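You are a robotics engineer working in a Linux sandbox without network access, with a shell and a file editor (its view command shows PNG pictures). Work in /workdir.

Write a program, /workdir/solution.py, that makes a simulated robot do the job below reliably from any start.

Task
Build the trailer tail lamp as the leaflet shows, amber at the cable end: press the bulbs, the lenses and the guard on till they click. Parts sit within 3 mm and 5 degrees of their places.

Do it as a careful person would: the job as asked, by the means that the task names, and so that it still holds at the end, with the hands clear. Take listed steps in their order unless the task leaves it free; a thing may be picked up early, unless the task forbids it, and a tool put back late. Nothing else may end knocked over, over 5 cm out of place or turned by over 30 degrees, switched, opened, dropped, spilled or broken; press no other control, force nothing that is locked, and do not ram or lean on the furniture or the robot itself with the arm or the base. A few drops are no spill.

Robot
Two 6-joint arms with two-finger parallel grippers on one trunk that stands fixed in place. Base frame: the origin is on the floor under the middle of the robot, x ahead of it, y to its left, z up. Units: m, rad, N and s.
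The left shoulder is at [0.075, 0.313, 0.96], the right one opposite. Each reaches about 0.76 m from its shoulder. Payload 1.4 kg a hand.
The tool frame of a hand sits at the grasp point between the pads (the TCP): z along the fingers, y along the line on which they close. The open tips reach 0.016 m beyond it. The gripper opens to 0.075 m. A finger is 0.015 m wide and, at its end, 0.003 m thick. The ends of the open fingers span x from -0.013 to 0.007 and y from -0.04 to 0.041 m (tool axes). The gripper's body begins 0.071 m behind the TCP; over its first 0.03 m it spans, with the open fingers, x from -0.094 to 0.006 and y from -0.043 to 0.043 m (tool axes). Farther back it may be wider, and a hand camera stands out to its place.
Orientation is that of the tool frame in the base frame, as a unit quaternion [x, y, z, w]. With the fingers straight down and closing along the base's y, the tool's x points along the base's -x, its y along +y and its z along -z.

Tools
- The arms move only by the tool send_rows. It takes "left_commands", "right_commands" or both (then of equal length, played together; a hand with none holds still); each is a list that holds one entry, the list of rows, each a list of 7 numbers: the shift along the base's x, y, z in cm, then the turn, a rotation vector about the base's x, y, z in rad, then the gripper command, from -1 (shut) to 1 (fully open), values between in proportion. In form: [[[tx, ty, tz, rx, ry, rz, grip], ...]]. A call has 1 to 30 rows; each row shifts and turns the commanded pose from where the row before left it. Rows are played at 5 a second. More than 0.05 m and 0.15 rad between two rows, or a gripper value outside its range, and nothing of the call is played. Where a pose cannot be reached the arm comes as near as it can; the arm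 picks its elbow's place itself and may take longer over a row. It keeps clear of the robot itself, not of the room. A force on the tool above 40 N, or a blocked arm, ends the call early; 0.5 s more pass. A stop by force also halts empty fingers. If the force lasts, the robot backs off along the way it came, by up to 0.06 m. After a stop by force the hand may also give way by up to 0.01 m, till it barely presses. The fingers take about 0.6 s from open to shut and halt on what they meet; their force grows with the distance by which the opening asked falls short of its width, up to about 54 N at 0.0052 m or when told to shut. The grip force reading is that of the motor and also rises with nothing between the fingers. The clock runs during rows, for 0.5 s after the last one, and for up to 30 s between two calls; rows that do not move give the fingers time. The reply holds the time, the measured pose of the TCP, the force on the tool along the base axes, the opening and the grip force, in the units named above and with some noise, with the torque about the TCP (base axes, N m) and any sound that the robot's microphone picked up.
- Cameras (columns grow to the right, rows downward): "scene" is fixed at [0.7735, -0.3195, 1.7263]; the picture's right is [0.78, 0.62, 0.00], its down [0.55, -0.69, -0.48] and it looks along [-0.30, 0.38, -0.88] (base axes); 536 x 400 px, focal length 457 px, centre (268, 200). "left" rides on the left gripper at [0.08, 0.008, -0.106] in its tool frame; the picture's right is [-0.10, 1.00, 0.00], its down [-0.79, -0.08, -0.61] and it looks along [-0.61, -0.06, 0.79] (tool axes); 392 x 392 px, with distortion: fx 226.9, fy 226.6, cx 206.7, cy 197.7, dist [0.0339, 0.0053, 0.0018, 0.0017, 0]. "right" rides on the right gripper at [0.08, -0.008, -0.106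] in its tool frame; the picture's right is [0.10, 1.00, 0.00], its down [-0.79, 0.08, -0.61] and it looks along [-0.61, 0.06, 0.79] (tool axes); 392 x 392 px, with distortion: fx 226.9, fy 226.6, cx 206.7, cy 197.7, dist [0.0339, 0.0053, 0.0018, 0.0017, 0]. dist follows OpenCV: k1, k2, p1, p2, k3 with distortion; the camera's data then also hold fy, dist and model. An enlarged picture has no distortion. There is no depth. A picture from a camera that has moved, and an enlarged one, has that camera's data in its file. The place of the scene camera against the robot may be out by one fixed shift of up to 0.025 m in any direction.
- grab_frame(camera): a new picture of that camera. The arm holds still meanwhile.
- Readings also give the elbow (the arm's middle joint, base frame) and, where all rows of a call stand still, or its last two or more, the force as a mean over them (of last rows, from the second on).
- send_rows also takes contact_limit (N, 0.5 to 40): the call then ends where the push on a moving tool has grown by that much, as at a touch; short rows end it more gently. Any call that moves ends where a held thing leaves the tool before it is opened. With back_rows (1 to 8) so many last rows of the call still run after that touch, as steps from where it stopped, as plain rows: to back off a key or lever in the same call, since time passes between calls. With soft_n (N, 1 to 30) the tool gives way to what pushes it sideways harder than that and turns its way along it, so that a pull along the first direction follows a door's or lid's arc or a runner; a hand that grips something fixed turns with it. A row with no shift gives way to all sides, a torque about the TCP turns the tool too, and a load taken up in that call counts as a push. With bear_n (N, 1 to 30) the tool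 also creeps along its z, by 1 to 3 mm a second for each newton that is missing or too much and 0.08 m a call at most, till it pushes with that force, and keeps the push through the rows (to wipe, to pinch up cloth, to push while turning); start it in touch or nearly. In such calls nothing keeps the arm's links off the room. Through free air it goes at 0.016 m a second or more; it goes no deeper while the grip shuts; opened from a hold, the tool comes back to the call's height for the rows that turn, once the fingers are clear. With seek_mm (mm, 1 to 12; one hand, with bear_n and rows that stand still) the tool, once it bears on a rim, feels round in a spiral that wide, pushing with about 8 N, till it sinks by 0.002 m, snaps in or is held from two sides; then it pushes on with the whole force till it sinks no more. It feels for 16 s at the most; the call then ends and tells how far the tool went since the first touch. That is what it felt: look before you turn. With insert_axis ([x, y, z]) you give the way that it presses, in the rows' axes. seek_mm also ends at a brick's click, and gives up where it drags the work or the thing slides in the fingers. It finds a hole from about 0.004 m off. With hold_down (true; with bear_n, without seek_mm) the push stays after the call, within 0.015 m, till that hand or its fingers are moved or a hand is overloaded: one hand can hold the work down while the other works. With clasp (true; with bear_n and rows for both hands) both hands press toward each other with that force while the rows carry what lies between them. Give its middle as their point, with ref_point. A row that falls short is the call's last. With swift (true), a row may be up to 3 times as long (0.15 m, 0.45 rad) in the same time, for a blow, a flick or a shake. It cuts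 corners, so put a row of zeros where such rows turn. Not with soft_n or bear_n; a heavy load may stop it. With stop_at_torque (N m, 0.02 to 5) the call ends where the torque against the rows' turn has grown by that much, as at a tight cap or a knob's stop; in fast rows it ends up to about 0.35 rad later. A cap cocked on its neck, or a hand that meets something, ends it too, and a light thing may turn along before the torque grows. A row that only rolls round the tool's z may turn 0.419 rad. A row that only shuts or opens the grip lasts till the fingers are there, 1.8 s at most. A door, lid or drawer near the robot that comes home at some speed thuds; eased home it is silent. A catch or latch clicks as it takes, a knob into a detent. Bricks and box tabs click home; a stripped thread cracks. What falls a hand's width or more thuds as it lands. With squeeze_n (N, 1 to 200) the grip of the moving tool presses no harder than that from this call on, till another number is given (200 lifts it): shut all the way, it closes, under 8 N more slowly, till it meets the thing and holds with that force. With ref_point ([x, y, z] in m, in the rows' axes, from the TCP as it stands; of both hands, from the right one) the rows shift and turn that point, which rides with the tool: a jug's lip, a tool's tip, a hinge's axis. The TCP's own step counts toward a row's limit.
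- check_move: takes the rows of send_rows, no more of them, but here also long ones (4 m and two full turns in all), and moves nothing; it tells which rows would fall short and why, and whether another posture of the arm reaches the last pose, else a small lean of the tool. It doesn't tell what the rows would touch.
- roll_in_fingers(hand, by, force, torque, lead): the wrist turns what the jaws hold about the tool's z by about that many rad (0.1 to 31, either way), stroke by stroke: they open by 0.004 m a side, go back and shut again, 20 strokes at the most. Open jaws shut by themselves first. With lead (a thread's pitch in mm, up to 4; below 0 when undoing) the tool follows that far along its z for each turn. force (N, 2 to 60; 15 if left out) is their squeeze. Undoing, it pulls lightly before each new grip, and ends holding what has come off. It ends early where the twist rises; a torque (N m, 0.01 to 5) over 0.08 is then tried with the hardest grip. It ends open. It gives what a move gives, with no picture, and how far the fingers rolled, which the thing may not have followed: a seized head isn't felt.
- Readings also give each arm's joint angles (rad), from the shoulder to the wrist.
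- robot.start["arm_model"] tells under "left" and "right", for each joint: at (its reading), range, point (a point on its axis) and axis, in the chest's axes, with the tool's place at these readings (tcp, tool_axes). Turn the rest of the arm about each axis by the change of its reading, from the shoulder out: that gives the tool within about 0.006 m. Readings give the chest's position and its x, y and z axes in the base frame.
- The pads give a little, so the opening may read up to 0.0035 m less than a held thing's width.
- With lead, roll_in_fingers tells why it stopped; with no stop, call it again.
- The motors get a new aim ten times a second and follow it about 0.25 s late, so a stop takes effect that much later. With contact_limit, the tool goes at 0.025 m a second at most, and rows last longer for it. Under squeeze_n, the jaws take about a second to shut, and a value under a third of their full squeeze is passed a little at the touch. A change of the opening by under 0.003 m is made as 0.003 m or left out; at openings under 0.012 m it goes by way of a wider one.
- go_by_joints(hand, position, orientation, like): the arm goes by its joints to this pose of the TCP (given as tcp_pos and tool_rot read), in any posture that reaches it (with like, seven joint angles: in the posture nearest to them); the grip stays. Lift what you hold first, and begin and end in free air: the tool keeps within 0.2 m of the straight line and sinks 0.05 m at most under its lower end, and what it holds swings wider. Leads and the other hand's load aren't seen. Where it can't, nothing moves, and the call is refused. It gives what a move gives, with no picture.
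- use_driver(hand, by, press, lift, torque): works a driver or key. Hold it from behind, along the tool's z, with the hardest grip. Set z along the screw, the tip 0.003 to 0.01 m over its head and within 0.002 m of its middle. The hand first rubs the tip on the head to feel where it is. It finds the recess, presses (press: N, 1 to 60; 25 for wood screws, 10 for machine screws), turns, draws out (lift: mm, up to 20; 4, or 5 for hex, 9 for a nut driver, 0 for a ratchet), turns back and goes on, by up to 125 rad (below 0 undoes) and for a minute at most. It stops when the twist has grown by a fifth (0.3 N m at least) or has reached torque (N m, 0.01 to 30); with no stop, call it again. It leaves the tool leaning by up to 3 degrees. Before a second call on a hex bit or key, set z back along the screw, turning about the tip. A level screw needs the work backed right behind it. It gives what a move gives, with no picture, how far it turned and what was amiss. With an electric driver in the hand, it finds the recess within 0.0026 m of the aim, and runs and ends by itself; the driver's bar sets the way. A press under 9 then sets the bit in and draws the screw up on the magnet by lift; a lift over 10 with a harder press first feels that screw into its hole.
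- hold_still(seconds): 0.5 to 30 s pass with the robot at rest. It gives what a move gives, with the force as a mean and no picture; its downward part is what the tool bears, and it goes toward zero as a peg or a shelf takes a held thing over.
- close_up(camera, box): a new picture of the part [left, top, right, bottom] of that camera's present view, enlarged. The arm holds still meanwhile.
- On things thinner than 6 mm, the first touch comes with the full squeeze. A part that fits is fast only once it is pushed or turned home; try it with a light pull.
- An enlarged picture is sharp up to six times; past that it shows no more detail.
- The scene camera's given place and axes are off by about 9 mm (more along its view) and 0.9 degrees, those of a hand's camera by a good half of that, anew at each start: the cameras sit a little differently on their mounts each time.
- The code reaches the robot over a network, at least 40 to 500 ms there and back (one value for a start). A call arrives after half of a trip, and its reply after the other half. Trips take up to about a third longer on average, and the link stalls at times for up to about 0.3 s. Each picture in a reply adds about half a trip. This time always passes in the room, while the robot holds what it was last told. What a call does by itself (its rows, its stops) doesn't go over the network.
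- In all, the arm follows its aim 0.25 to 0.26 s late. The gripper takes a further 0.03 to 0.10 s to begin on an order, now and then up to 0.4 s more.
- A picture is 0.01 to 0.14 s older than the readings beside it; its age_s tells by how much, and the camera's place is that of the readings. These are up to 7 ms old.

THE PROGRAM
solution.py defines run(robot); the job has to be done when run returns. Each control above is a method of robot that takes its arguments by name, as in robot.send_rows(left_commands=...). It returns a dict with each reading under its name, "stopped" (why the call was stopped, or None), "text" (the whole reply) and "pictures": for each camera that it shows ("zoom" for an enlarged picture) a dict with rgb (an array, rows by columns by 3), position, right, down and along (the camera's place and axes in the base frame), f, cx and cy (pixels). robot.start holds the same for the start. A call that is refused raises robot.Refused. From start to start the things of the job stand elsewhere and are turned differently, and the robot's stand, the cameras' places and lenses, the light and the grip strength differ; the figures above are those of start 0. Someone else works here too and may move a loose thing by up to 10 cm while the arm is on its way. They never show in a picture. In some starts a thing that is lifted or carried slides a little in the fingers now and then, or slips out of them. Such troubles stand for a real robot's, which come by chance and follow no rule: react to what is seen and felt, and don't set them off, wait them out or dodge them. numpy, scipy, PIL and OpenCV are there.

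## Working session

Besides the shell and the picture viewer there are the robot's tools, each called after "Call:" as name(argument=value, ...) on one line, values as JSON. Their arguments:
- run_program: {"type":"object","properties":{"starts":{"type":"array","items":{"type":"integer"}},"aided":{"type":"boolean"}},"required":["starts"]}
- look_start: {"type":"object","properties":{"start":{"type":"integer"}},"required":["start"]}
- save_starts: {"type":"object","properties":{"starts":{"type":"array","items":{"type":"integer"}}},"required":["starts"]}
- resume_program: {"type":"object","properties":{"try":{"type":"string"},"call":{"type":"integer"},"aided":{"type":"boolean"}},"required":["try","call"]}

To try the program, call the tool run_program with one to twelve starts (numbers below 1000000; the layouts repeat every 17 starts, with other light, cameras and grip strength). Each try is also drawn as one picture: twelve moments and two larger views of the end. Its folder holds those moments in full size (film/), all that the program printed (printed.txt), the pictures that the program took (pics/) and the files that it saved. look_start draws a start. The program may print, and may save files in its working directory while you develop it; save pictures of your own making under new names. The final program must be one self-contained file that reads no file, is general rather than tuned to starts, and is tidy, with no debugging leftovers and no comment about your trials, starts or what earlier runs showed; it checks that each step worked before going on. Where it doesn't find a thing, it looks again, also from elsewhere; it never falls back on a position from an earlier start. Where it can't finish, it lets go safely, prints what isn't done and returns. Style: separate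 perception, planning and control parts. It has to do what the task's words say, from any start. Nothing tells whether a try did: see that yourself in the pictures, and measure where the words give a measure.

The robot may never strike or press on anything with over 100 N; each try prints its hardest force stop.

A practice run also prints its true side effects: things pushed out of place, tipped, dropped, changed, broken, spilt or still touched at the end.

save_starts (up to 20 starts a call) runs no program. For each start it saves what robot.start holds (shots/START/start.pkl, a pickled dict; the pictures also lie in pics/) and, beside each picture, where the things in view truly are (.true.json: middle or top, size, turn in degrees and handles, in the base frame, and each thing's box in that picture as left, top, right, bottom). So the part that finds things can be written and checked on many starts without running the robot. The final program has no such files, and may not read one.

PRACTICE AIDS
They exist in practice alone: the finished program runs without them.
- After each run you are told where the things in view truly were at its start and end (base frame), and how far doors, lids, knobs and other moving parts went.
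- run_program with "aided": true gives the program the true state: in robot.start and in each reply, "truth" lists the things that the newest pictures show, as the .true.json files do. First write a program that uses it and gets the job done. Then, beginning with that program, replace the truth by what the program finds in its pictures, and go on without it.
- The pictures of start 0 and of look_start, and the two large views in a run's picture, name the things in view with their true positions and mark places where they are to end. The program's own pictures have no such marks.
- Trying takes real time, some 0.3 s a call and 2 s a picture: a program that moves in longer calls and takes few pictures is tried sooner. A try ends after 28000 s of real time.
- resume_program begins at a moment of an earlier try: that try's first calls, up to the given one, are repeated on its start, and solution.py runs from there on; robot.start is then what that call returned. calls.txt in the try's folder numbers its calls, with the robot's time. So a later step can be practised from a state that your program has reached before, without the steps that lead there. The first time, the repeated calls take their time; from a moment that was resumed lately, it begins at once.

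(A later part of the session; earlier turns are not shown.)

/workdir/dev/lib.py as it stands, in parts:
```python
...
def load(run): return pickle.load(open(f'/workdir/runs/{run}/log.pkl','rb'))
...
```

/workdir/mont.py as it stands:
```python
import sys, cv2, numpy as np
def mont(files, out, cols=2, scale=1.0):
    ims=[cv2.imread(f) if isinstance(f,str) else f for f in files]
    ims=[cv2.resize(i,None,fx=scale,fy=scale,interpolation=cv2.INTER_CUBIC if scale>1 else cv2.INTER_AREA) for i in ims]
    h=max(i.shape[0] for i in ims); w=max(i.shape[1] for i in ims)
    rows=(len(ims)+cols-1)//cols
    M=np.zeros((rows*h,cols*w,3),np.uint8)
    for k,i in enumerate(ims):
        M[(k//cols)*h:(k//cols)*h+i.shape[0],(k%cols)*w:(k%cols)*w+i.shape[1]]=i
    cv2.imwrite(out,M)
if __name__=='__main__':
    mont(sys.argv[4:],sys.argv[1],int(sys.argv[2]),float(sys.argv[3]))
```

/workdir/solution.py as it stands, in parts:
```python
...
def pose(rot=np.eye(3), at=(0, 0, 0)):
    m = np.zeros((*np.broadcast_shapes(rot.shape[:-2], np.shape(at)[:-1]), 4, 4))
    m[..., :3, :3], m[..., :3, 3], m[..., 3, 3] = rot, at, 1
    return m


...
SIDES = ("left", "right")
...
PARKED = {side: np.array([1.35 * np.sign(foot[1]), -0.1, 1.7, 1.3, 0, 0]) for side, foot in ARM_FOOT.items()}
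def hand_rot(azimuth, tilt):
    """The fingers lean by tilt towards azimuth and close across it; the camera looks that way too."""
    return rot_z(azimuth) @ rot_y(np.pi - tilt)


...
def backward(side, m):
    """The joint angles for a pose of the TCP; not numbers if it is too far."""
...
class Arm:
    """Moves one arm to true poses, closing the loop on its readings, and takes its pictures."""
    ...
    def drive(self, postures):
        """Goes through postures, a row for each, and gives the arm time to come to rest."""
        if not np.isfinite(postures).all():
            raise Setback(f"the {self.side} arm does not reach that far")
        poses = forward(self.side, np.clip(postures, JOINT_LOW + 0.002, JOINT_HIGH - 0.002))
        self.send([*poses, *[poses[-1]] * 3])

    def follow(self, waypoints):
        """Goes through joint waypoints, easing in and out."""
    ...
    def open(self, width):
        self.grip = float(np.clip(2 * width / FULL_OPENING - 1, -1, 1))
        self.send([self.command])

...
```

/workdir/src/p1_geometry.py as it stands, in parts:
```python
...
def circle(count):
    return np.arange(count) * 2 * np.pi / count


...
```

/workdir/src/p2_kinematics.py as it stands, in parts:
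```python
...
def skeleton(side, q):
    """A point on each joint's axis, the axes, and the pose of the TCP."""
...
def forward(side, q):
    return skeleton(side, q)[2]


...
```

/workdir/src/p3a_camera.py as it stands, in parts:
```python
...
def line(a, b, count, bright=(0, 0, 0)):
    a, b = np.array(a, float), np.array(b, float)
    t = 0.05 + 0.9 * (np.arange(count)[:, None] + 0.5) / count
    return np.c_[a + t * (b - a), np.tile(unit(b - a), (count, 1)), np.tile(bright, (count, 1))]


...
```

```bash
cd /workdir; cut -c1-330 runs/018_start26/trace.txt | uniq -f1 | head -150
```

```text
  13   find_housing ('0.80', array([463.7,  84.3, 742. ]), np.float64(-93.1)) cpu 2
  13   search [464.  84. 760.] lea0.84(478,689) gua0.91(585,114) lenr0.91(602,-351) lenc0.73(633,-103) ref0.76(619,340) ref0.74(541,337) ref0.69(475,410) | miss ['lensamber', 'lensred', 'reflector', 'block', 'bulbamber', 'bulbclear'] cpu 7
  13 CALIBRATE right
  19   find_housing ('0.87', array([441.4,  74.3, 739.9]), np.float64(-93.8)) cpu 1
  21     fit housing sup 0.62 q 0.50 [-1.7 -1.4 -1.5] [-6.  2. -5.] creep 0.4
  23     fit housing sup 0.68 q 0.59 [ 2.5  0.5 -0.5] [ -7. -12.  -5.] creep 0.5
  25     fit housing sup 0.45 q 0.41 [-1.2 -0.8 -1.3] [-5.  0.  0.] creep 0.2
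  27     fit housing sup 0.50 q 0.41 [-0.8 -1.5 -0.8] [ -8. -24.   6.] creep 0.3
  29     fit housing sup 0.57 q 0.51 [-0.6 -2.5  1.9] [-15.  -4.   6.] creep 0.3
  31     fit housing sup 0.72 q 0.57 [3.9 1.5 2.9] [-7. -2. -5.] creep 0.3
  33     fit housing sup 0.70 q 0.62 [1.3 0.1 0.8] [-6. -4. -2.] creep 0.1
  35     fit housing sup 0.75 q 0.67 [ 0.1 -0.1 -0.6] [-6. -2. -3.] creep 0.1
  37     fit housing sup 0.66 q 0.59 [-1.6 -0.6 -1. ] [-15.  -1.   0.] creep 0.2
  39     fit housing sup 0.70 q 0.63 [-1.3  0.7  0.2] [-1. -4.  1.] creep 0.2
  39   model 9 10 [  0.  12.   3.  12.  -3.   7.   9.  -7.   1.  28.   8.  -4.  -3. -23.  22.   3.   3.  -1. -10.  -6.  -6.]
  45   search [ 600. -300.  750.] lea0.84(478,689) gua0.91(585,114) lenr0.72(601,-348) lenc0.73(633,-103) ref0.76(619,340) ref0.74(541,337) ref0.69(475,410) lenr0.72(476,-161) | miss ['lensamber', 'reflector', 'block', 'bulbamber', 'bulbclear'] cpu 1
  50   search [ 500. -150.  750.] lea0.84(478,689) gua0.91(585,114) lenr0.72(601,-348) lenc0.80(631,-98) ref0.76(619,340) ref0.74(541,337) ref0.69(475,410) lenr0.85(476,-166) lena0.78(454,-252) | miss ['reflector', 'block', 'bulbamber', 'bulbclear'] cpu 1
  50 CALIBRATE left
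  57   find_housing ('0.77', array([458.3,  83.7, 748.6]), np.float64(-93.8)) cpu 1
  59     fit housing sup 0.75 q 0.62 [-3.3  1.4  2.4] [-1.  8. -1.] creep 0.3
  61     fit housing sup 0.64 q 0.43 [-6.3 -9.4 -1.8] [-13.   7.  -2.] creep 0.2
  63     fit housing sup 0.64 q 0.52 [3.3 1.8 1.5] [-7.  4.  6.] creep 0.6
  65     fit housing sup 0.70 q 0.63 [-0.9 -0.3  0.2] [-3.  9.  2.] creep 0.2
  67     fit housing sup 0.74 q 0.66 [ 0.8 -0.3 -0.1] [  0. -16.  -1.] creep 0.5
  69     fit housing sup 0.64 q 0.56 [ 1.1 -0.1 -0.1] [-1. -6.  2.] creep 0.6
  71     fit housing sup 0.48 q 0.40 [-0.3  2.8  0.3] [  3. -12.  -8.] creep 0.5
  73     fit housing sup 0.50 q 0.44 [-0.4  1.  -0.8] [-4. 11. -0.] creep 0.7
  75     fit housing sup 0.49 q 0.41 [-0.2  0.5 -0.7] [-3. 14.  5.] creep 0.4
  77     fit housing sup 0.72 q 0.63 [ 1.9 -0.3  0.9] [ 3. -7.  2.] creep 0.6
  77   model 8 8 [  0.  12.  -2. -21.  19. -24.   6.  -2.   5.   8.  15.  -7.  -3. -28.  17.  -6.   4.  10.   4.   1.   2.]
  83   search [550. 350. 750.] lea0.84(478,689) gua0.91(585,114) lenr0.72(601,-348) lenc0.80(631,-98) ref0.70(620,342) ref0.65(541,339) ref0.69(475,410) lenr0.85(476,-166) lena0.78(454,-252) | miss ['reflector', 'block', 'bulbamber', 'bulbclear'] cpu 1
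  88   search [450. 350. 750.] lea0.84(478,689) gua0.91(585,114) lenr0.72(601,-348) lenc0.80(631,-98) ref0.70(620,342) ref0.76(541,339) ref0.69(475,413) lenr0.85(476,-166) lena0.78(454,-252) | miss ['reflector', 'block', 'bulbamber', 'bulbclear'] cpu 1
  93   search [600. 450. 750.] lea0.84(478,689) gua0.91(585,114) lenr0.72(601,-348) lenc0.80(631,-98) ref0.70(620,342) ref0.76(541,339) ref0.69(475,413) lenr0.85(476,-166) lena0.78(454,-252) | miss ['reflector', 'block', 'bulbamber', 'bulbclear'] cpu 1
  98   search [550. 250. 750.] lea0.84(478,689) gua0.91(585,114) lenr0.72(601,-348) lenc0.80(631,-98) ref0.70(620,342) ref0.76(541,339) ref0.69(475,413) lenr0.85(476,-166) lena0.78(454,-252) | miss ['reflector', 'block', 'bulbamber', 'bulbclear'] cpu 1
 103   search [600. 200. 750.] lea0.84(478,689) gua0.91(585,114) lenr0.72(601,-348) lenc0.80(631,-98) ref0.70(620,342) ref0.76(541,339) ref0.69(475,413) lenr0.85(476,-166) lena0.78(454,-252) | miss ['reflector', 'block', 'bulbamber', 'bulbclear'] cpu 1
 108   search [500. 200. 750.] lea0.84(478,689) gua0.91(585,114) lenr0.72(601,-348) lenc0.80(631,-98) ref0.70(620,342) ref0.76(541,339) ref0.69(475,413) lenr0.85(476,-166) lena0.78(454,-252) ref0.66(336,266) | miss ['block', 'bulbamber', 'bulbclear'] cpu 1
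 113   search [450. 100. 750.] lea0.84(478,689) gua0.91(585,114) lenr0.72(601,-348) lenc0.80(631,-98) ref0.70(620,342) ref0.76(541,339) ref0.69(475,413) lenr0.85(476,-166) lena0.78(454,-252) ref0.66(336,266) blo0.85(334,84) bulc0.83(270,166) | miss ['bulbamber', 'bulbclear'] cpu 5
 121   search [350. 100. 750.] lea0.84(478,689) gua0.91(585,114) lenr0.72(601,-348) lenc0.80(631,-98) ref0.70(620,342) ref0.76(541,339) ref0.69(475,413) lenr0.85(476,-166) lena0.78(454,-252) ref0.66(336,266) blo0.85(334,84) bulc0.80(269,167) bulc0.77(275,-24) | miss ['bulbamber', 'bulbclear'] cpu 5
 127   search [350.   0. 750.] lea0.84(478,689) gua0.91(585,114) lenr0.72(601,-348) lenc0.80(631,-98) ref0.70(620,342) ref0.76(541,339) ref0.69(475,413) lenr0.85(476,-166) lena0.78(454,-252) ref0.66(336,266) blo0.85(334,84) bulc0.80(269,167) bulc0.82(275,-25) bula0.68(289,25) | miss ['bulbclear'] cpu 4
 132   search [200.  50. 750.] lea0.84(478,689) gua0.91(585,114) lenr0.72(601,-348) lenc0.80(631,-98) ref0.70(620,342) ref0.76(541,339) ref0.69(475,413) lenr0.85(476,-166) lena0.78(454,-252) ref0.66(336,266) blo0.85(334,84) bulc0.82(267,163) bulc0.82(275,-25) bula0.68(289,25) | miss ['bulbclear'] cpu 4
 138   search [450.   0. 750.] lea0.84(478,689) gua0.91(585,114) lenr0.72(601,-348) lenc0.80(631,-98) ref0.70(620,342) ref0.76(541,339) ref0.69(475,413) lenr0.85(476,-166) lena0.78(454,-252) ref0.66(336,266) blo0.85(334,84) bulc0.82(267,163) bulc0.82(275,-25) bula0.68(289,25) bulc0.80(349,-107) | miss [] cpu 5
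 138 === FIT reflector  -0.102 t=258
 138  FETCH left cost 0.0 tilt 12 az -7 at [542. 339. 740.] w 46
 143     fit reflector sup 0.91 q 0.84 [-0.4  0.1  1.2] [ -2. -16.   0.] creep 0.4
 147     miss 1.2/-2.3 2.2/-4.4 0.1/-0.8 |
 147     fit reflector sup 0.07 q 0.12 [23.1  7.6  8.9] [ 1. -1.  0.] creep 0.4
 147 !!! LOST reflector [541.1 339.3 740. ]
 153   search [550. 350. 750.] lea0.84(478,689) gua0.91(585,114) lenr0.72(601,-348) lenc0.80(631,-98) ref0.71(619,342) ref0.69(475,413) lenr0.85(476,-166) lena0.78(454,-252) ref0.66(336,266) blo0.85(334,84) bulc0.82(267,163) bulc0.82(275,-25) bula0.68(289,25) bulc0.80(349,-107) | miss ['reflector'] cpu 0
 159   search [550. 250. 750.] lea0.84(478,689) gua0.91(585,114) lenr0.72(601,-348) lenc0.80(631,-98) ref0.71(619,342) ref0.72(475,412) lenr0.85(476,-166) lena0.78(454,-252) ref0.66(336,266) blo0.85(334,84) bulc0.82(267,163) bulc0.82(275,-25) bula0.68(289,25) bulc0.80(349,-107) | miss ['reflector'] cpu 0
 165   search [550. 450. 750.] lea0.84(478,689) gua0.91(585,114) lenr0.72(601,-348) lenc0.80(631,-98) ref0.71(619,342) ref0.72(475,412) lenr0.85(476,-166) lena0.78(454,-252) ref0.66(336,266) blo0.85(334,84) bulc0.82(267,163) bulc0.82(275,-25) bula0.68(289,25) bulc0.80(349,-107) ref0.70(572,412) | miss [] cpu 0
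 165  FETCH left cost 0.0 tilt 12 az -21 at [476. 413. 740.] w 46
 169     fit reflector sup 0.94 q 0.88 [ 0.6 -1.1 -0.8] [ -7. -15.  -0.] creep 0.6
 171     miss 0.6/-1.5 |
 171     fit reflector sup 0.90 q 0.85 [-0.2  0.5  0.4] [ -5. -13.   1.] creep 0.6
 174     miss 0.9/-2.8
 174     shut 45.1
 176     fit reflector sup 0.90 q 0.85 [-0.3 -2.4 -0.5] [ 0. -4. -0.] creep 0.3
 176     in hand [ 3.8  0.5  1.7  4.9 16.1  2.5]
 176  PUT left cost 0.0 tilt 12 az -93 at [469. 186. 769.] w 46
 178     fit housing sup 0.68 q 0.54 [ 1.1  1.2 -0.8] [-2. -6.  4.] creep 0.6
 179     fit reflector sup 0.86 q 0.78 [-0.  -0.2 -0.2] [-3.  2. -0.] creep 0.6
 179     in hand [ 3.9  0.5  1.4  2.7 19.   2.9]
 190     miss 2.9/2.4 2.3/-0.0 2.4/-1.2 2.2/0.4 0.4/0.7 | 0.7/2.0 1.0/-4.7
 190     fit housing sup 0.59 q 0.52 [0.7 0.7 0.4] [  0. -13.  -4.] creep 0.2
 191     fit reflector sup 0.90 q 0.89 [-0.9  0.5  1.6] [ 2. -3.  0.] creep 0.2
 191   inspect True
 191 === FIT reflector  -0.034 t=371
 191  FETCH left cost 0.0 tilt 12 az -40 at [572. 412. 740.] w 46
 194     fit reflector sup 0.87 q 0.82 [-0.9 -0.6  1.3] [ -9. -16.  -1.] creep 0.3
 200     miss 2.9/-3.4 1.8/-0.0 2.1/2.5 3.4/-3.7 0.1/0.6 |
 200     fit reflector sup 0.90 q 0.82 [-0.5 -0.1  0.9] [ -7. -12.   0.] creep 0.4
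 202     miss 2.5/5.4
 202 !!! SETBACK the fingers missed the reflector
 202  FETCH left cost 0.0 tilt 12 az -5 at [571. 411. 740.] w 46
 205     fit reflector sup 0.95 q 0.87 [-0.2  1.4  0.7] [ -4. -14.   1.] creep 0.3
 212     miss 3.8/3.1 2.3/1.6 3.0/-1.2 3.4/2.6 2.8/-1.4 0.7/0.2 |
 212     fit reflector sup 0.90 q 0.83 [ 0.3 -1.   1.2] [ -4. -12.   1.] creep 0.4
 214     miss 2.0/6.0
 214 !!! SETBACK the fingers missed the reflector
 214  FETCH left cost 0.0 tilt 12 az 33 at [336. 267. 740.] w 46
 217     fit reflector sup 0.88 q 0.85 [ 1.1 -0.7 -1. ] [ 2. -7.  1.] creep 0.5
 219     miss 0.7/-1.0 |
 219     fit reflector sup 0.96 q 0.88 [ 0.6  0.1 -0.7] [ 2. -8.  0.] creep 0.2
 222     miss 0.7/-1.5
 222     shut 45.1
 224     fit reflector sup 0.77 q 0.72 [-0.7  0.8 -0.9] [-6. -3.  0.] creep 0.6
 224     in hand [  1.7   0.4   0.6 -14.    3.8   2.7]
 224  PUT left cost 0.0 tilt 12 az -93 at [467. 120. 769.] w 46
 227     fit housing sup 0.66 q 0.48 [-1.1 -1.6  0.3] [ -7. -11.   1.] creep 0.5
 228     fit reflector sup 0.92 q 0.79 [-0.   0.2  0.4] [-4. -2.  0.] creep 0.5
 228     in hand [  1.4   0.5   1.  -11.7   8.    2.2]
 243     miss 2.7/-1.3 2.3/-0.1 2.3/-1.5 1.4/-1.7 1.8/-1.4 2.9/0.8(-6,3,0N) 2.2/2.1 5.2/-2.9 0.6/-0.7 | 1.2/2.6 0.1/-0.9
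 243     fit housing sup 0.63 q 0.54 [ 0.  -0.3 -0.3] [-8. -8.  1.] creep 0.5
 244     fit reflector sup 0.85 q 0.86 [-0.4  0.6  1.6] [-0. -3.  0.] creep 0.5
 244   inspect True
 244 === FIT reflector  0.034 t=488
 244  FETCH left cost 0.0 tilt 12 az 30 at [571. 412. 740.] w 46
 247     fit reflector sup 0.94 q 0.86 [ 0.9 -0.6  1.6] [  2. -13.   2.] creep 0.5
 257     miss 1.2/-0.7 0.9/-0.0 1.2/-1.5 0.9/0.1 1.7/3.0 2.8/-5.0 2.4/-3.4 3.0/1.6 1.9/1.9 |
 257     fit reflector sup 0.87 q 0.82 [-0.1  0.4  1.8] [  1. -12.   2.] creep 0.4
 259     miss 3.4/6.7
 259 !!! SETBACK the fingers missed the reflector
 259  FETCH left cost 0.0 tilt 12 az 65 at [572. 412. 740.] w 46
 262     fit reflector sup 0.86 q 0.83 [0.3 0.5 1.6] [  3. -10.   2.] creep 0.4
 271     miss 2.4/1.2 1.6/0.9 1.1/-0.5 2.8/-2.0 2.3/-0.9 2.4/-2.9 2.0/2.9 1.7/-3.0 |
 271     fit reflector sup 0.90 q 0.84 [-0.   0.   0.7] [ 2. -7.  1.] creep 0.3
 273     miss 1.1/6.2
 273 !!! SETBACK the fingers missed the reflector
 273  FETCH left cost 0.0 tilt 22 az -33 at [620. 343. 740.] w 46
 276     fit reflector sup 0.88 q 0.85 [-1.8 -0.4  2.3] [ -7. -13.  -1.] creep 0.4
 284     miss 3.3/-6.8 2.9/-7.1(6,1,1N) 4.8/6.0 2.5/1.8(6,1,-0N) 1.3/1.6 3.8/5.5 1.1/1.3 |
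 284     fit reflector sup 0.86 q 0.84 [-0.2 -0.8  2.8] [ -8. -13.  -1.] creep 0.3
 287     miss 1.8/2.4
 287     shut 44.8
 289     fit reflector sup 0.86 q 0.81 [ 0.1 -0.3 -0.7] [-5. -6.  0.] creep 0.4
 289     in hand [ 1.2  0.5 -3.4 -0.8 10.7 -5.1]
 289  PUT left cost 0.0 tilt 22 az -92 at [463.  50. 769.] w 46
 291     fit housing sup 0.76 q 0.34 [-0.4  0.1 -0.9] [-11.  -7.  -2.] creep 0.2
 292     fit reflector sup 0.93 q 0.84 [-0.  -0.  -0.2] [ 4.  2. -0.] creep 0.2
 292     in hand [ 1.3  0.5 -3.6 -2.8  6.5 -4.3]
 306     miss 3.2/8.6 3.7/5.2 1.7/-4.7 3.1/-7.1 3.0/4.0 1.6/1.9 2.1/1.5 1.2/-0.3 0.9/-0.5 | 0.7/-1.7 0.7/-1.7
 306     fit housing sup 0.63 q 0.44 [-0.1 -0.4 -1.2] [-9. -8. -1.] creep 0.4
 307     fit reflector sup 0.83 q 0.84 [-0.2  2.   1.7] [ 0. -4.  0.] creep 0.4
 307   inspect False
 308     fit housing sup 0.63 q 0.43 [ 0.  -0.  -1.1] [-9. -7. -0.] creep 0.4
 309     fit reflector sup 0.84 q 0.84 [-0.2  2.1  1.7] [ 0. -4.  0.] creep 0.4
 309   inspect False
 309 !!! TAKE BACK
 309  FETCH None
 309 !!! SETBACK no  reflector can be taken
 309  FETCH None
 309 !!! SETBACK no  reflector can be taken
 309  FETCH None
 309 !!! SETBACK no  reflector can be taken
 309  FETCH None
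 309 !!! SETBACK no  reflector can be taken
 309  FETCH None
 309 !!! SETBACK no  reflector can be taken
 309  FETCH None
 309 !!! SETBACK no  reflector can be taken
 309  FETCH None
 309 !!! SETBACK no  reflector can be taken
 309  FETCH None
 309 !!! SETBACK no  reflector can be taken
 309  FETCH None
 309 !!! SETBACK no  reflector can be taken
 309  FETCH None
 309 !!! SETBACK no  reflector can be taken
 309  FETCH None
 309 !!! SETBACK no  reflector can be taken
```

```bash
cd /workdir; cat src/p*.py > solution.py; cat >> solution.py <<'E'

import pickle
def run(robot):
    log=[];rng=np.random.default_rng(0)
    arms={s:Arm(robot,s) for s in SIDES}
    for a in arms.values(): a.follow([PARKED[a.side]])
    for side,s in(('left',1),('right',-1)):
        a=arms[side]
        for k,m in enumerate((pose(hand_rot(0,.2),(.5,.3*s,.93)),pose(hand_rot(-1.2*s,.6),(.36,.2*s,.95)))):
            q0=backward(side,m);a.follow([q0])
            seq=[*np.arange(.008,.0481,.008),*np.arange(.04,-.0481,-.008),*np.arange(-.04,.001,.008),.002,.004,.006,.008,.01] if k==0 else [.05,.052,.054,.056,.058,.06,.04,.03,.02,.018,.016,-.05,0,-.02,.02]
            for d in [0]+seq:
                a.drive([q0+d]);log.append((side,k,q0+d,a.q.copy(),a.force))
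        a.follow([PARKED[side]])
    pickle.dump(log,open('log.pkl','wb'))
E
```

```text
(no output)
```

Call:
run_program(starts=[26,20], aided=true)

```text
start 26: the program ran to its end; ended at 178 s after 102 calls; force stops 0; side effects: none; picture: runs/019_start26/film.png
truly, at the start (base frame, m): tail lamp housing middle [0.446, 0.087, 0.757], turned -94.0 degrees; reflector middle [0.32, 0.251, 0.751], turned -35.0 degrees; reflector middle [0.602, 0.324, 0.751], turned -48.0 degrees; reflector middle [0.461, 0.396, 0.751], turned -17.0 degrees; reflector middle [0.525, 0.321, 0.751], turned -82.0 degrees; amber bulb middle [0.262, 0.012, 0.75], turned -110.0 degrees; amber lens middle [0.428, -0.269, 0.763], turned 174.0 degrees; clear bulb middle [0.246, 0.159, 0.75], turned -169.0 degrees; red lens middle [0.574, -0.367, 0.763], turned -102.0 degrees; clear bulb middle [0.33, -0.13, 0.75], turned -126.0 degrees; red lens middle [0.454, -0.182, 0.763], turned -7.0 degrees; clear bulb middle [0.257, -0.046, 0.75], turned -132.0 degrees; white lens middle [0.608, -0.118, 0.763], turned -36.0 degrees; stone guard middle [0.567, 0.097, 0.771], turned -82.0 degrees
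truly, at the end (base frame, m): tail lamp housing middle [0.446, 0.087, 0.757], turned -94.0 degrees; reflector middle [0.32, 0.251, 0.751], turned -35.0 degrees; reflector middle [0.602, 0.324, 0.751], turned -48.0 degrees; reflector middle [0.461, 0.396, 0.751], turned -17.0 degrees; reflector middle [0.525, 0.321, 0.751], turned -82.0 degrees; amber bulb middle [0.262, 0.012, 0.75], turned -110.0 degrees; amber lens middle [0.428, -0.269, 0.763], turned 174.0 degrees; clear bulb middle [0.246, 0.159, 0.75], turned -169.0 degrees; red lens middle [0.574, -0.367, 0.763], turned -102.0 degrees; clear bulb middle [0.33, -0.13, 0.75], turned -126.0 degrees; red lens middle [0.454, -0.182, 0.763], turned -7.0 degrees; clear bulb middle [0.257, -0.046, 0.75], turned -132.0 degrees; white lens middle [0.608, -0.118, 0.763], turned -36.0 degrees; stone guard middle [0.567, 0.097, 0.771], turned -82.0 degrees

start 20: the program ran to its end; ended at 173 s after 101 calls; force stops 0; side effects: none; picture: runs/019_start20/film.png
truly, at the start (base frame, m): tail lamp housing middle [0.437, -0.334, 0.757], turned -89.0 degrees; reflector middle [0.422, -0.063, 0.751], turned 160.0 degrees; reflector middle [0.636, -0.255, 0.751], turned 92.0 degrees; reflector middle [0.638, -0.048, 0.751], turned -80.0 degrees; reflector middle [0.59, -0.138, 0.751], turned 6.0 degrees; amber bulb middle [0.275, -0.327, 0.75], turned -18.0 degrees; amber lens middle [0.306, -0.578, 0.763], turned -20.0 degrees; clear bulb middle [0.3, -0.134, 0.75], turned 143.0 degrees; red lens middle [0.619, -0.704, 0.763], turned 175.0 degrees; clear bulb middle [0.345, -0.517, 0.75], turned -44.0 degrees; red lens middle [0.466, -0.602, 0.763], turned -74.0 degrees; clear bulb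 middle [0.261, -0.264, 0.75], turned 89.0 degrees; white lens middle [0.606, -0.597, 0.763], turned 7.0 degrees; stone guard middle [0.54, -0.386, 0.771], turned -88.0 degrees
truly, at the end (base frame, m): tail lamp housing middle [0.437, -0.334, 0.757], turned -89.0 degrees; reflector middle [0.422, -0.063, 0.751], turned 160.0 degrees; reflector middle [0.636, -0.255, 0.751], turned 92.0 degrees; reflector middle [0.638, -0.048, 0.751], turned -80.0 degrees; reflector middle [0.59, -0.138, 0.751], turned 6.0 degrees; amber bulb middle [0.275, -0.327, 0.75], turned -18.0 degrees; amber lens middle [0.306, -0.578, 0.763], turned -20.0 degrees; clear bulb middle [0.3, -0.134, 0.75], turned 143.0 degrees; red lens middle [0.619, -0.704, 0.763], turned 175.0 degrees; clear bulb middle [0.345, -0.517, 0.75], turned -44.0 degrees; red lens middle [0.466, -0.602, 0.763], turned -74.0 degrees; clear bulb middle [0.261, -0.264, 0.75], turned 89.0 degrees; white lens middle [0.606, -0.597, 0.763], turned 7.0 degrees; stone guard middle [0.54, -0.386, 0.771], turned -88.0 degrees
```

```bash
cd /workdir; cat > dev/plot.py <<'E'
import cv2,numpy as np
def panel(series,xr,yr,size=(300,220),title=''):
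    im=np.full((size[1],size[0],3),255,np.uint8)
    P=lambda x,y:(int((x-xr[0])/(xr[1]-xr[0])*size[0]),int((yr[1]-y)/(yr[1]-yr[0])*size[1]))
    for y in np.arange(np.ceil(yr[0]/10)*10,yr[1],10): cv2.line(im,P(xr[0],y),P(xr[1],y),(0,0,0) if y==0 else (215,215,215))
    for (x,y),c in series:
        for i in range(len(x)):
            cv2.circle(im,P(x[i],y[i]),2,c,-1)
            if i: cv2.line(im,P(x[i-1],y[i-1]),P(x[i],y[i]),c,1,cv2.LINE_AA)
    cv2.putText(im,title,(3,12),0,.4,(0,0,0));cv2.rectangle(im,(0,0),(size[0]-1,size[1]-1),(0,0,0));return im
E
cd dev; python3 - <<'E'
from lib import *;from plot import *
rows=[]
for r in('019_start26','019_start20'):
  L=load(r)
  for side in SIDES:
    row=[]
    for j in range(6):
        S=[]
        for k,c in((0,(200,0,0)),(1,(0,0,220))):
            E=[e for e in L if e[0]==side and e[1]==k];cmd=np.array([e[2][j] for e in E]);q=np.array([e[3][j] for e in E])
            S.append((((cmd-cmd[0])*1e3,(cmd-q)*1e3),c))
        row.append(panel(S,(-62,62),(-42,42),(260,230),'%s %s j%d'%(r[4:],side,j)))
    rows.append(np.hstack(row))
cv2.imwrite('../v/a.png',np.vstack(rows))
E
```

```text
(no output)
```

View /workdir/v/a.png

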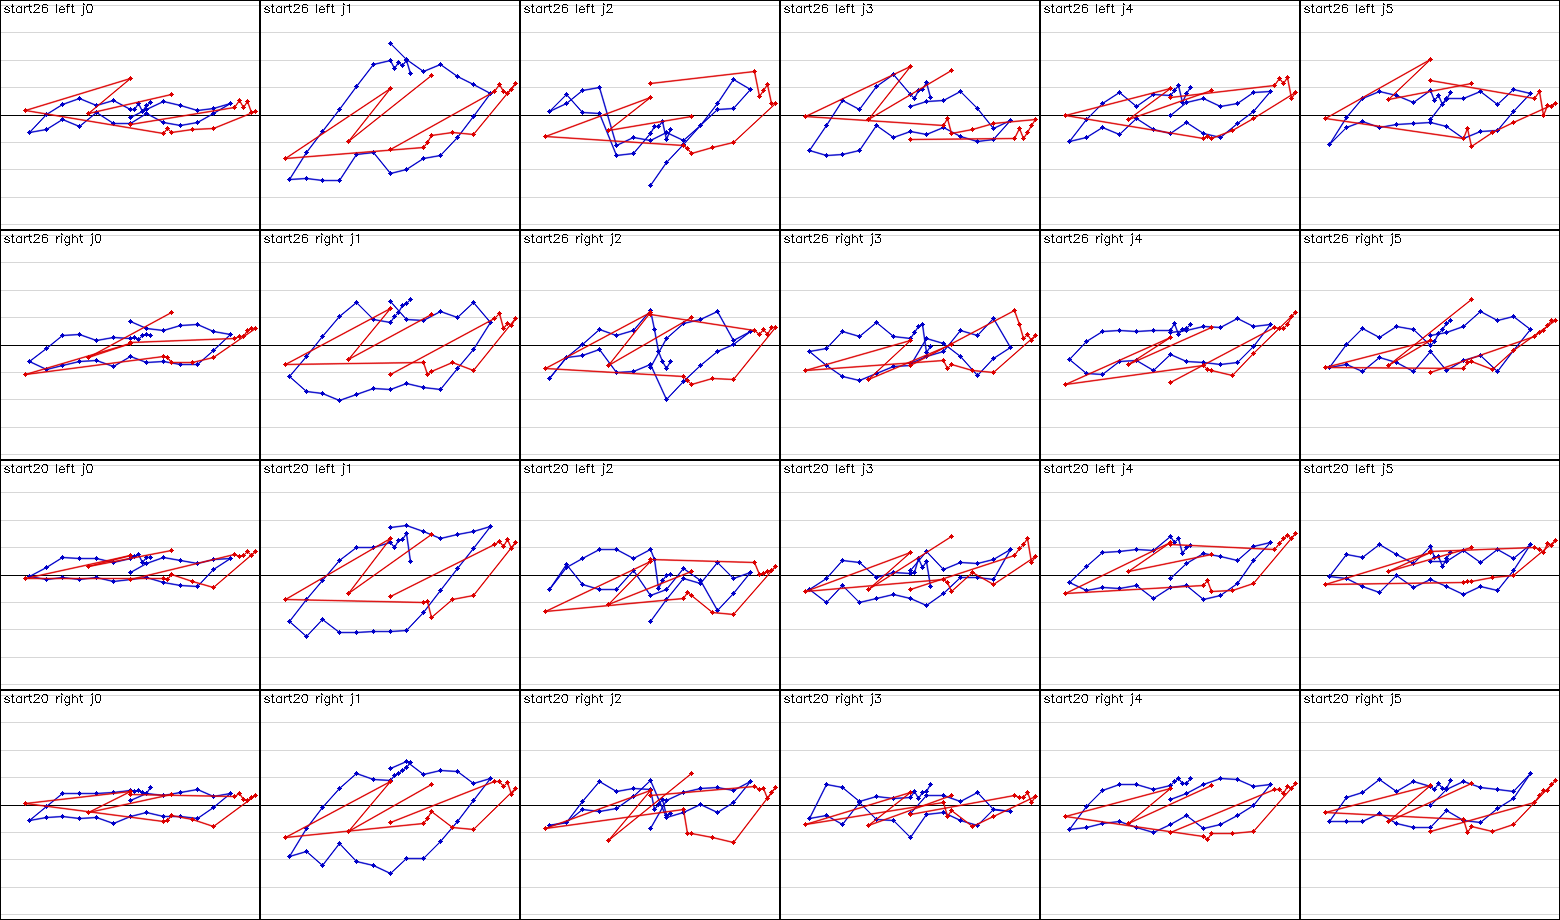

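```bash
cd /workdir/dev; python3 - <<'E'
from lib import *
np.set_printoptions(precision=1,suppress=True,linewidth=170,formatter={'float':lambda v:'%6.1f'%v})
L=load('019_start26')
for side in ('left',):
  E=[e for e in L if e[0]==side]
  for i,e in enumerate(E):
    if i==0 or e[1]!=E[i-1][1]: c0=e[2]
    print(e[1],'%5.0f'%((e[2]-c0)[0]*1e3),(e[3]-c0)*1e3,(e[2]-e[3])*1e3,(forward(side,e[2])-forward(side,e[3]))[:3,3]*1e3,e[4])
E
cat ../runs/019_start26/calls.txt | sed -n 1,20p | tr '\n' ' '
```

```text
0     0 [   1.0  -26.1   25.7   -3.1    0.3    1.5] [  -1.0   26.1  -25.7    3.1   -0.3   -1.5] [   4.6   -0.5   -4.3] [  -3.7   -0.6   -0.7]
0     8 [   6.1  -12.3   25.5    3.2    3.6    1.9] [   1.9   20.3  -17.5    4.8    4.4    6.1] [   2.4    0.4   -4.0] [  -6.5    1.0   -0.5]
0    16 [  10.9   -0.1   26.8   10.5   10.1   10.1] [   5.1   16.1  -10.8    5.5    5.9    5.9] [   0.7    1.5   -3.9] [  -5.1   -0.6   -1.0]
0    24 [  20.6    5.7   27.7   15.4   21.0   15.5] [   3.4   18.3   -3.7    8.6    3.0    8.5] [  -2.0    1.3   -6.5] [  -0.2   -0.9    0.4]
0    32 [  30.5   17.8   27.7   29.5   27.8   28.3] [   1.5   14.2    4.3    2.5    4.2    3.7] [  -2.4    0.0   -6.7] [   0.9    0.6    1.4]
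0    40 [  37.7   28.8   27.1   45.0   31.8   30.6] [   2.3   11.2   12.9   -5.0    8.2    9.4] [  -2.6   -0.1   -7.5] [  -1.7   -0.8    0.7]
0    48 [  43.7   40.2   38.7   50.2   39.5   40.1] [   4.3    7.8    9.3   -2.2    8.5    7.9] [  -2.3    0.6   -5.2] [   0.2   -0.7    1.2]
0    40 [  39.4   40.6   37.7   48.9   38.8   38.9] [   0.6   -0.6    2.3   -8.9    1.2    1.1] [   1.6    0.2   -0.5] [  -5.3    0.5   -1.3]
0    32 [  34.7   40.2   30.0   41.8   35.1   37.6] [  -2.7   -8.2    2.0   -9.8   -3.1   -5.6] [   2.3   -0.8    2.6] [  -1.5    1.1   -1.3]
0    24 [  27.9   38.9   27.7   31.9   32.3   30.1] [  -3.9  -14.9   -3.7   -7.9   -8.3   -6.1] [   3.6   -0.5    6.8] [   2.2    0.6   -1.3]
0    16 [  18.9   31.7   25.4   20.6   22.7   24.7] [  -2.9  -15.7   -9.4   -4.6   -6.7   -8.7] [   4.2   -0.4    8.7] [   0.2    0.5   -2.6]
0     8 [   7.5   27.8   14.5   15.2   10.9   12.3] [   0.5  -19.8   -6.5   -7.2   -2.9   -4.3] [   4.1    0.5    9.8] [  -1.0    0.5   -1.8]
0     0 [   3.0   21.2    9.2    6.2    6.7    2.8] [  -3.0  -21.2   -9.2   -6.2   -6.7   -2.8] [   4.5   -0.3   11.2] [   0.2    0.7   -2.3]
0    -8 [  -4.8    5.8    0.2    0.0   -2.6   -4.8] [  -3.2  -13.8   -8.2   -8.0   -5.4   -3.2] [   4.3   -0.7    8.0] [  -1.2    0.7   -1.5]
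0   -16 [ -16.8   -1.6   -5.0  -12.3  -14.6  -12.5] [   0.8  -14.4  -11.0   -3.7   -1.4   -3.5] [   3.8    0.4    9.1] [   3.6    0.9   -1.1]
0   -24 [ -20.0   -0.2  -33.9  -10.9  -16.9  -19.5] [  -4.0  -23.8    9.9  -13.1   -7.1   -4.5] [   1.3   -0.9    7.8] [   2.7    0.2   -0.6]
0   -32 [ -30.3   -8.3  -40.9  -17.7  -27.4  -29.5] [  -1.7  -23.7    8.9  -14.3   -4.6   -2.5] [   1.8   -0.2    8.2] [   2.3    0.6   -0.9]
0   -40 [ -34.6  -16.9  -44.3  -25.2  -31.7  -35.5] [  -5.4  -23.1    4.3  -14.8   -8.3   -4.5] [   2.8   -1.4    9.4] [   2.2    0.3   -1.9]
0   -48 [ -41.4  -24.4  -49.1  -34.9  -38.4  -37.2] [  -6.6  -23.6    1.1  -13.1   -9.6  -10.8] [   2.9   -2.0   10.6] [  -0.5    0.3   -2.9]
0   -40 [ -40.0  -26.2  -47.5  -36.0  -38.3  -38.9] [   0.0  -13.8    7.5   -4.0   -1.7   -1.1] [  -0.6    0.3    4.1] [   6.1   -0.7    1.5]
0   -32 [ -35.8  -26.2  -32.8  -37.3  -36.1  -38.2] [   3.8   -5.8    0.8    5.3    4.1    6.2] [  -1.4    1.4    2.2] [   4.2   -0.7    1.4]
0   -24 [ -30.2  -25.9  -24.6  -26.1  -32.3  -32.5] [   6.2    1.9    0.6    2.1    8.3    8.5] [  -0.6    1.8   -1.0] [   3.6   -1.1    1.5]
0   -16 [ -19.6  -26.4   -1.0  -26.5  -19.2  -23.1] [   3.6   10.4  -15.0   10.5    3.2    7.1] [   0.7    1.4   -0.6] [   0.8   -0.4    0.3]
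0    -8 [ -13.1  -26.5    6.1  -22.8  -15.5  -12.6] [   5.1   18.5  -14.1   14.8    7.5    4.6] [  -0.7    1.3   -4.3] [   2.6   -0.7    0.4]
0     0 [  -2.0  -20.0    6.7   -7.4   -7.2   -9.1] [   2.0   20.0   -6.7    7.4    7.2    9.1] [  -0.8    0.1   -6.7] [   1.5    0.4    1.1]
0     2 [  -0.2  -15.0    6.2   -4.0   -6.8   -3.2] [   2.2   17.0   -4.2    6.0    8.8    5.2] [  -1.0   -0.3   -6.1] [  -3.5   -2.2    0.3]
0     4 [  -0.2  -15.3    8.2   -5.1   -6.8   -3.2] [   4.2   19.3   -4.2    9.1   10.8    7.2] [  -1.8    0.3   -7.1] [   1.1   -1.0    2.2]
0     6 [   4.6  -12.1    8.2   -3.5    1.4    2.2] [   1.4   18.1   -2.2    9.5    4.6    3.8] [  -2.3   -0.0   -7.0] [  -0.3   -0.9    2.2]
0     8 [   4.7  -12.0   17.0   -3.9    0.2    2.2] [   3.3   20.0   -9.0   11.9    7.8    5.8] [  -1.4    0.4   -6.1] [   1.9   -0.6    1.8]
0    10 [   5.5   -5.3   15.3    3.4    0.1    1.8] [   4.5   15.3   -5.3    6.6    9.9    8.2] [  -0.8    0.6   -5.0] [  -3.2   -1.0   -0.2]
1     0 [   3.6   12.7  -11.4    9.0   -6.3  -12.8] [  -3.6  -12.7   11.4   -9.0    6.3   12.8] [  -1.0   -1.7    1.0] [   5.3    0.5    1.6]
1    50 [  47.3   41.3   34.0   58.6   39.2   43.9] [   2.7    8.7   16.0   -8.6   10.8    6.1] [  -2.9   -0.5   -5.8] [  -0.4   -0.6    1.3]
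1    52 [  46.5   41.0   45.1   57.1   38.8   43.5] [   5.5   11.0    6.9   -5.1   13.2    8.5] [  -0.8   -0.3   -4.0] [   0.9   -0.4    1.8]
1    54 [  51.3   45.5   45.1   62.5   42.4   54.1] [   2.7    8.5    8.9   -8.5   11.6   -0.1] [  -1.1   -1.0   -3.8] [  -2.3   -0.8    0.2]
1    56 [  51.0   48.3   44.7   62.3   42.5   52.6] [   5.0    7.7   11.3   -6.3   13.5    3.4] [  -2.0   -0.5   -4.2] [   0.6   -0.7    1.0]
1    58 [  57.1   48.8   53.9   61.9   51.9   54.9] [   0.9    9.2    4.1   -3.9    6.1    3.1] [  -0.6   -0.6   -3.1] [  -1.1   -0.5    2.1]
1    60 [  58.7   48.3   55.9   61.7   51.7   55.8] [   1.3   11.7    4.1   -1.7    8.3    4.2] [  -1.3   -0.7   -3.6] [   1.0   -1.3    0.6]
1    40 [  44.9   47.3   50.0   43.1   41.2   42.9] [  -4.9   -7.3  -10.0   -3.1   -1.2   -2.9] [   3.4   -1.7    4.7] [   0.4    1.0   -1.4]
1    30 [  35.4   36.3   41.7   35.5   35.7   36.4] [  -5.4   -6.3  -11.7   -5.5   -5.7   -6.4] [   4.3   -1.4    4.8] [   0.1    0.8   -1.7]
1    20 [  26.2   27.3   34.0   26.8   28.7   31.4] [  -6.2   -7.3  -14.0   -6.8   -8.7  -11.4] [   5.0   -1.4    5.8] [  -0.5    1.9   -1.9]
1    18 [  22.8   28.0   30.1   19.3   26.0   22.9] [  -4.8  -10.0  -12.1   -1.3   -8.0   -4.9] [   3.6   -0.8    5.9] [  -0.1    1.5   -1.6]
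1    16 [  22.6   27.8   27.2   19.8   24.5   24.4] [  -6.6  -11.8  -11.2   -3.8   -8.5   -8.4] [   3.6   -1.3    6.3] [  -1.0    1.0   -2.5]
1   -50 [ -51.8  -34.1  -42.1  -49.4  -49.8  -48.7] [   1.8  -15.9   -7.9   -0.6   -0.2   -1.3] [   1.9    0.2    7.7] [   1.0    1.2   -1.1]
1     0 [ -13.2   -9.8   -6.5  -17.7   -9.8  -20.2] [  13.2    9.8    6.5   17.7    9.8   20.2] [  -4.1    3.8   -5.4] [  -0.1   -1.1    1.3]
1   -20 [ -20.6  -10.4  -14.3  -18.3  -18.3  -25.7] [   0.6   -9.6   -5.7   -1.7   -1.7    5.7] [   2.2    0.2    4.7] [  -2.0    1.7   -3.2]
1    20 [  12.5    5.5   20.4    3.9   11.2    8.5] [   7.5   14.5   -0.4   16.1    8.8   11.5] [  -3.0    1.6   -4.3] [  -1.2   -1.3    2.6]
1 6.6 s send_rows 2 8.2 s send_rows 3 14.8 s send_rows 4 16.9 s send_rows 5 22.7 s send_rows 6 24.1 s send_rows 7 25.5 s send_rows 8 26.9 s send_rows 9 28.3 s send_rows 10 29.7 s send_rows 11 31.1 s send_rows 12 32.5 s send_rows 13 33.8 s send_rows 14 35.2 s send_rows 15 36.6 s send_rows 16 38.1 s send_rows 17 39.5 s send_rows 18 40.9 s send_rows 19 42.3 s send_rows 20 43.7 s send_rows 
```

```bash
cd /workdir/dev; python3 - <<'E'
from lib import *
np.set_printoptions(precision=2,suppress=True,linewidth=170)
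for r in('019_start26','019_start20'):
 L=load(r)
 for side in SIDES:
  E=[e for e in L if e[0]==side and e[1]==0]
  e=np.array([x[2]-x[3] for x in E])*1e3;F=np.array([x[4] for x in E])
  A=np.c_[e[:,1:4],np.ones(len(e))];c=np.linalg.lstsq(A,F[:,[0,2]],rcond=None)[0];res=F[:,[0,2]]-A@c
  p,ax,t=skeleton(side,E[0][3]);J=np.r_[np.cross(ax,t[:3,3]-p).T,ax.T]
  Ji=np.linalg.inv(J).T
  print(r,side,'Fx',c[:,0],'Fz',c[:,1],'res',res.std(0),'of',F[:,[0,2]].std(0),'| Jinv',Ji[0,1:4],Ji[2,1:4])
  print('   corr',np.corrcoef(np.diff(np.array([x[3] for x in E]),axis=0)[:,1:4].T-np.diff(np.array([x[2] for x in E]),axis=0)[:,1:4].T)[[0,0,1],[1,2,2]])
E
grep -n -i "dither\|stick\|friction" -r /workdir/dev/*.py | head
```

```text
019_start26 left Fx [-0.23  0.16  0.46  1.11] Fz [0.01 0.11 0.15 0.26] res [1.88 0.64] of [2.94 1.45] | Jinv [ 4.82 -7.84  3.02] [ 0.13 -4.18  4.05]
   corr [-0.32  0.59 -0.54]
019_start26 right Fx [-0.11 -0.07  0.27 -0.31] Fz [ 0.02  0.07  0.14 -0.15] res [1.88 0.65] of [2.38 1.49] | Jinv [ 4.89 -7.99  3.1 ] [ 0.17 -4.24  4.07]
   corr [-0.13  0.48 -0.33]
019_start20 left Fx [-0.26  0.18  0.47  0.82] Fz [-0.01  0.1   0.19  0.2 ] res [1.42 0.74] of [2.68 1.45] | Jinv [ 4.86 -7.93  3.07] [ 0.13 -4.18  4.05]
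   corr [0.07 0.64 0.02]
019_start20 right Fx [-0.26  0.11  0.51  0.87] Fz [-0.01  0.1   0.2   0.19] res [1.41 0.72] of [2.79 1.24] | Jinv [ 4.89 -8.    3.11] [ 0.16 -4.22  4.07]
   corr [ 0.08  0.54 -0.25]
```

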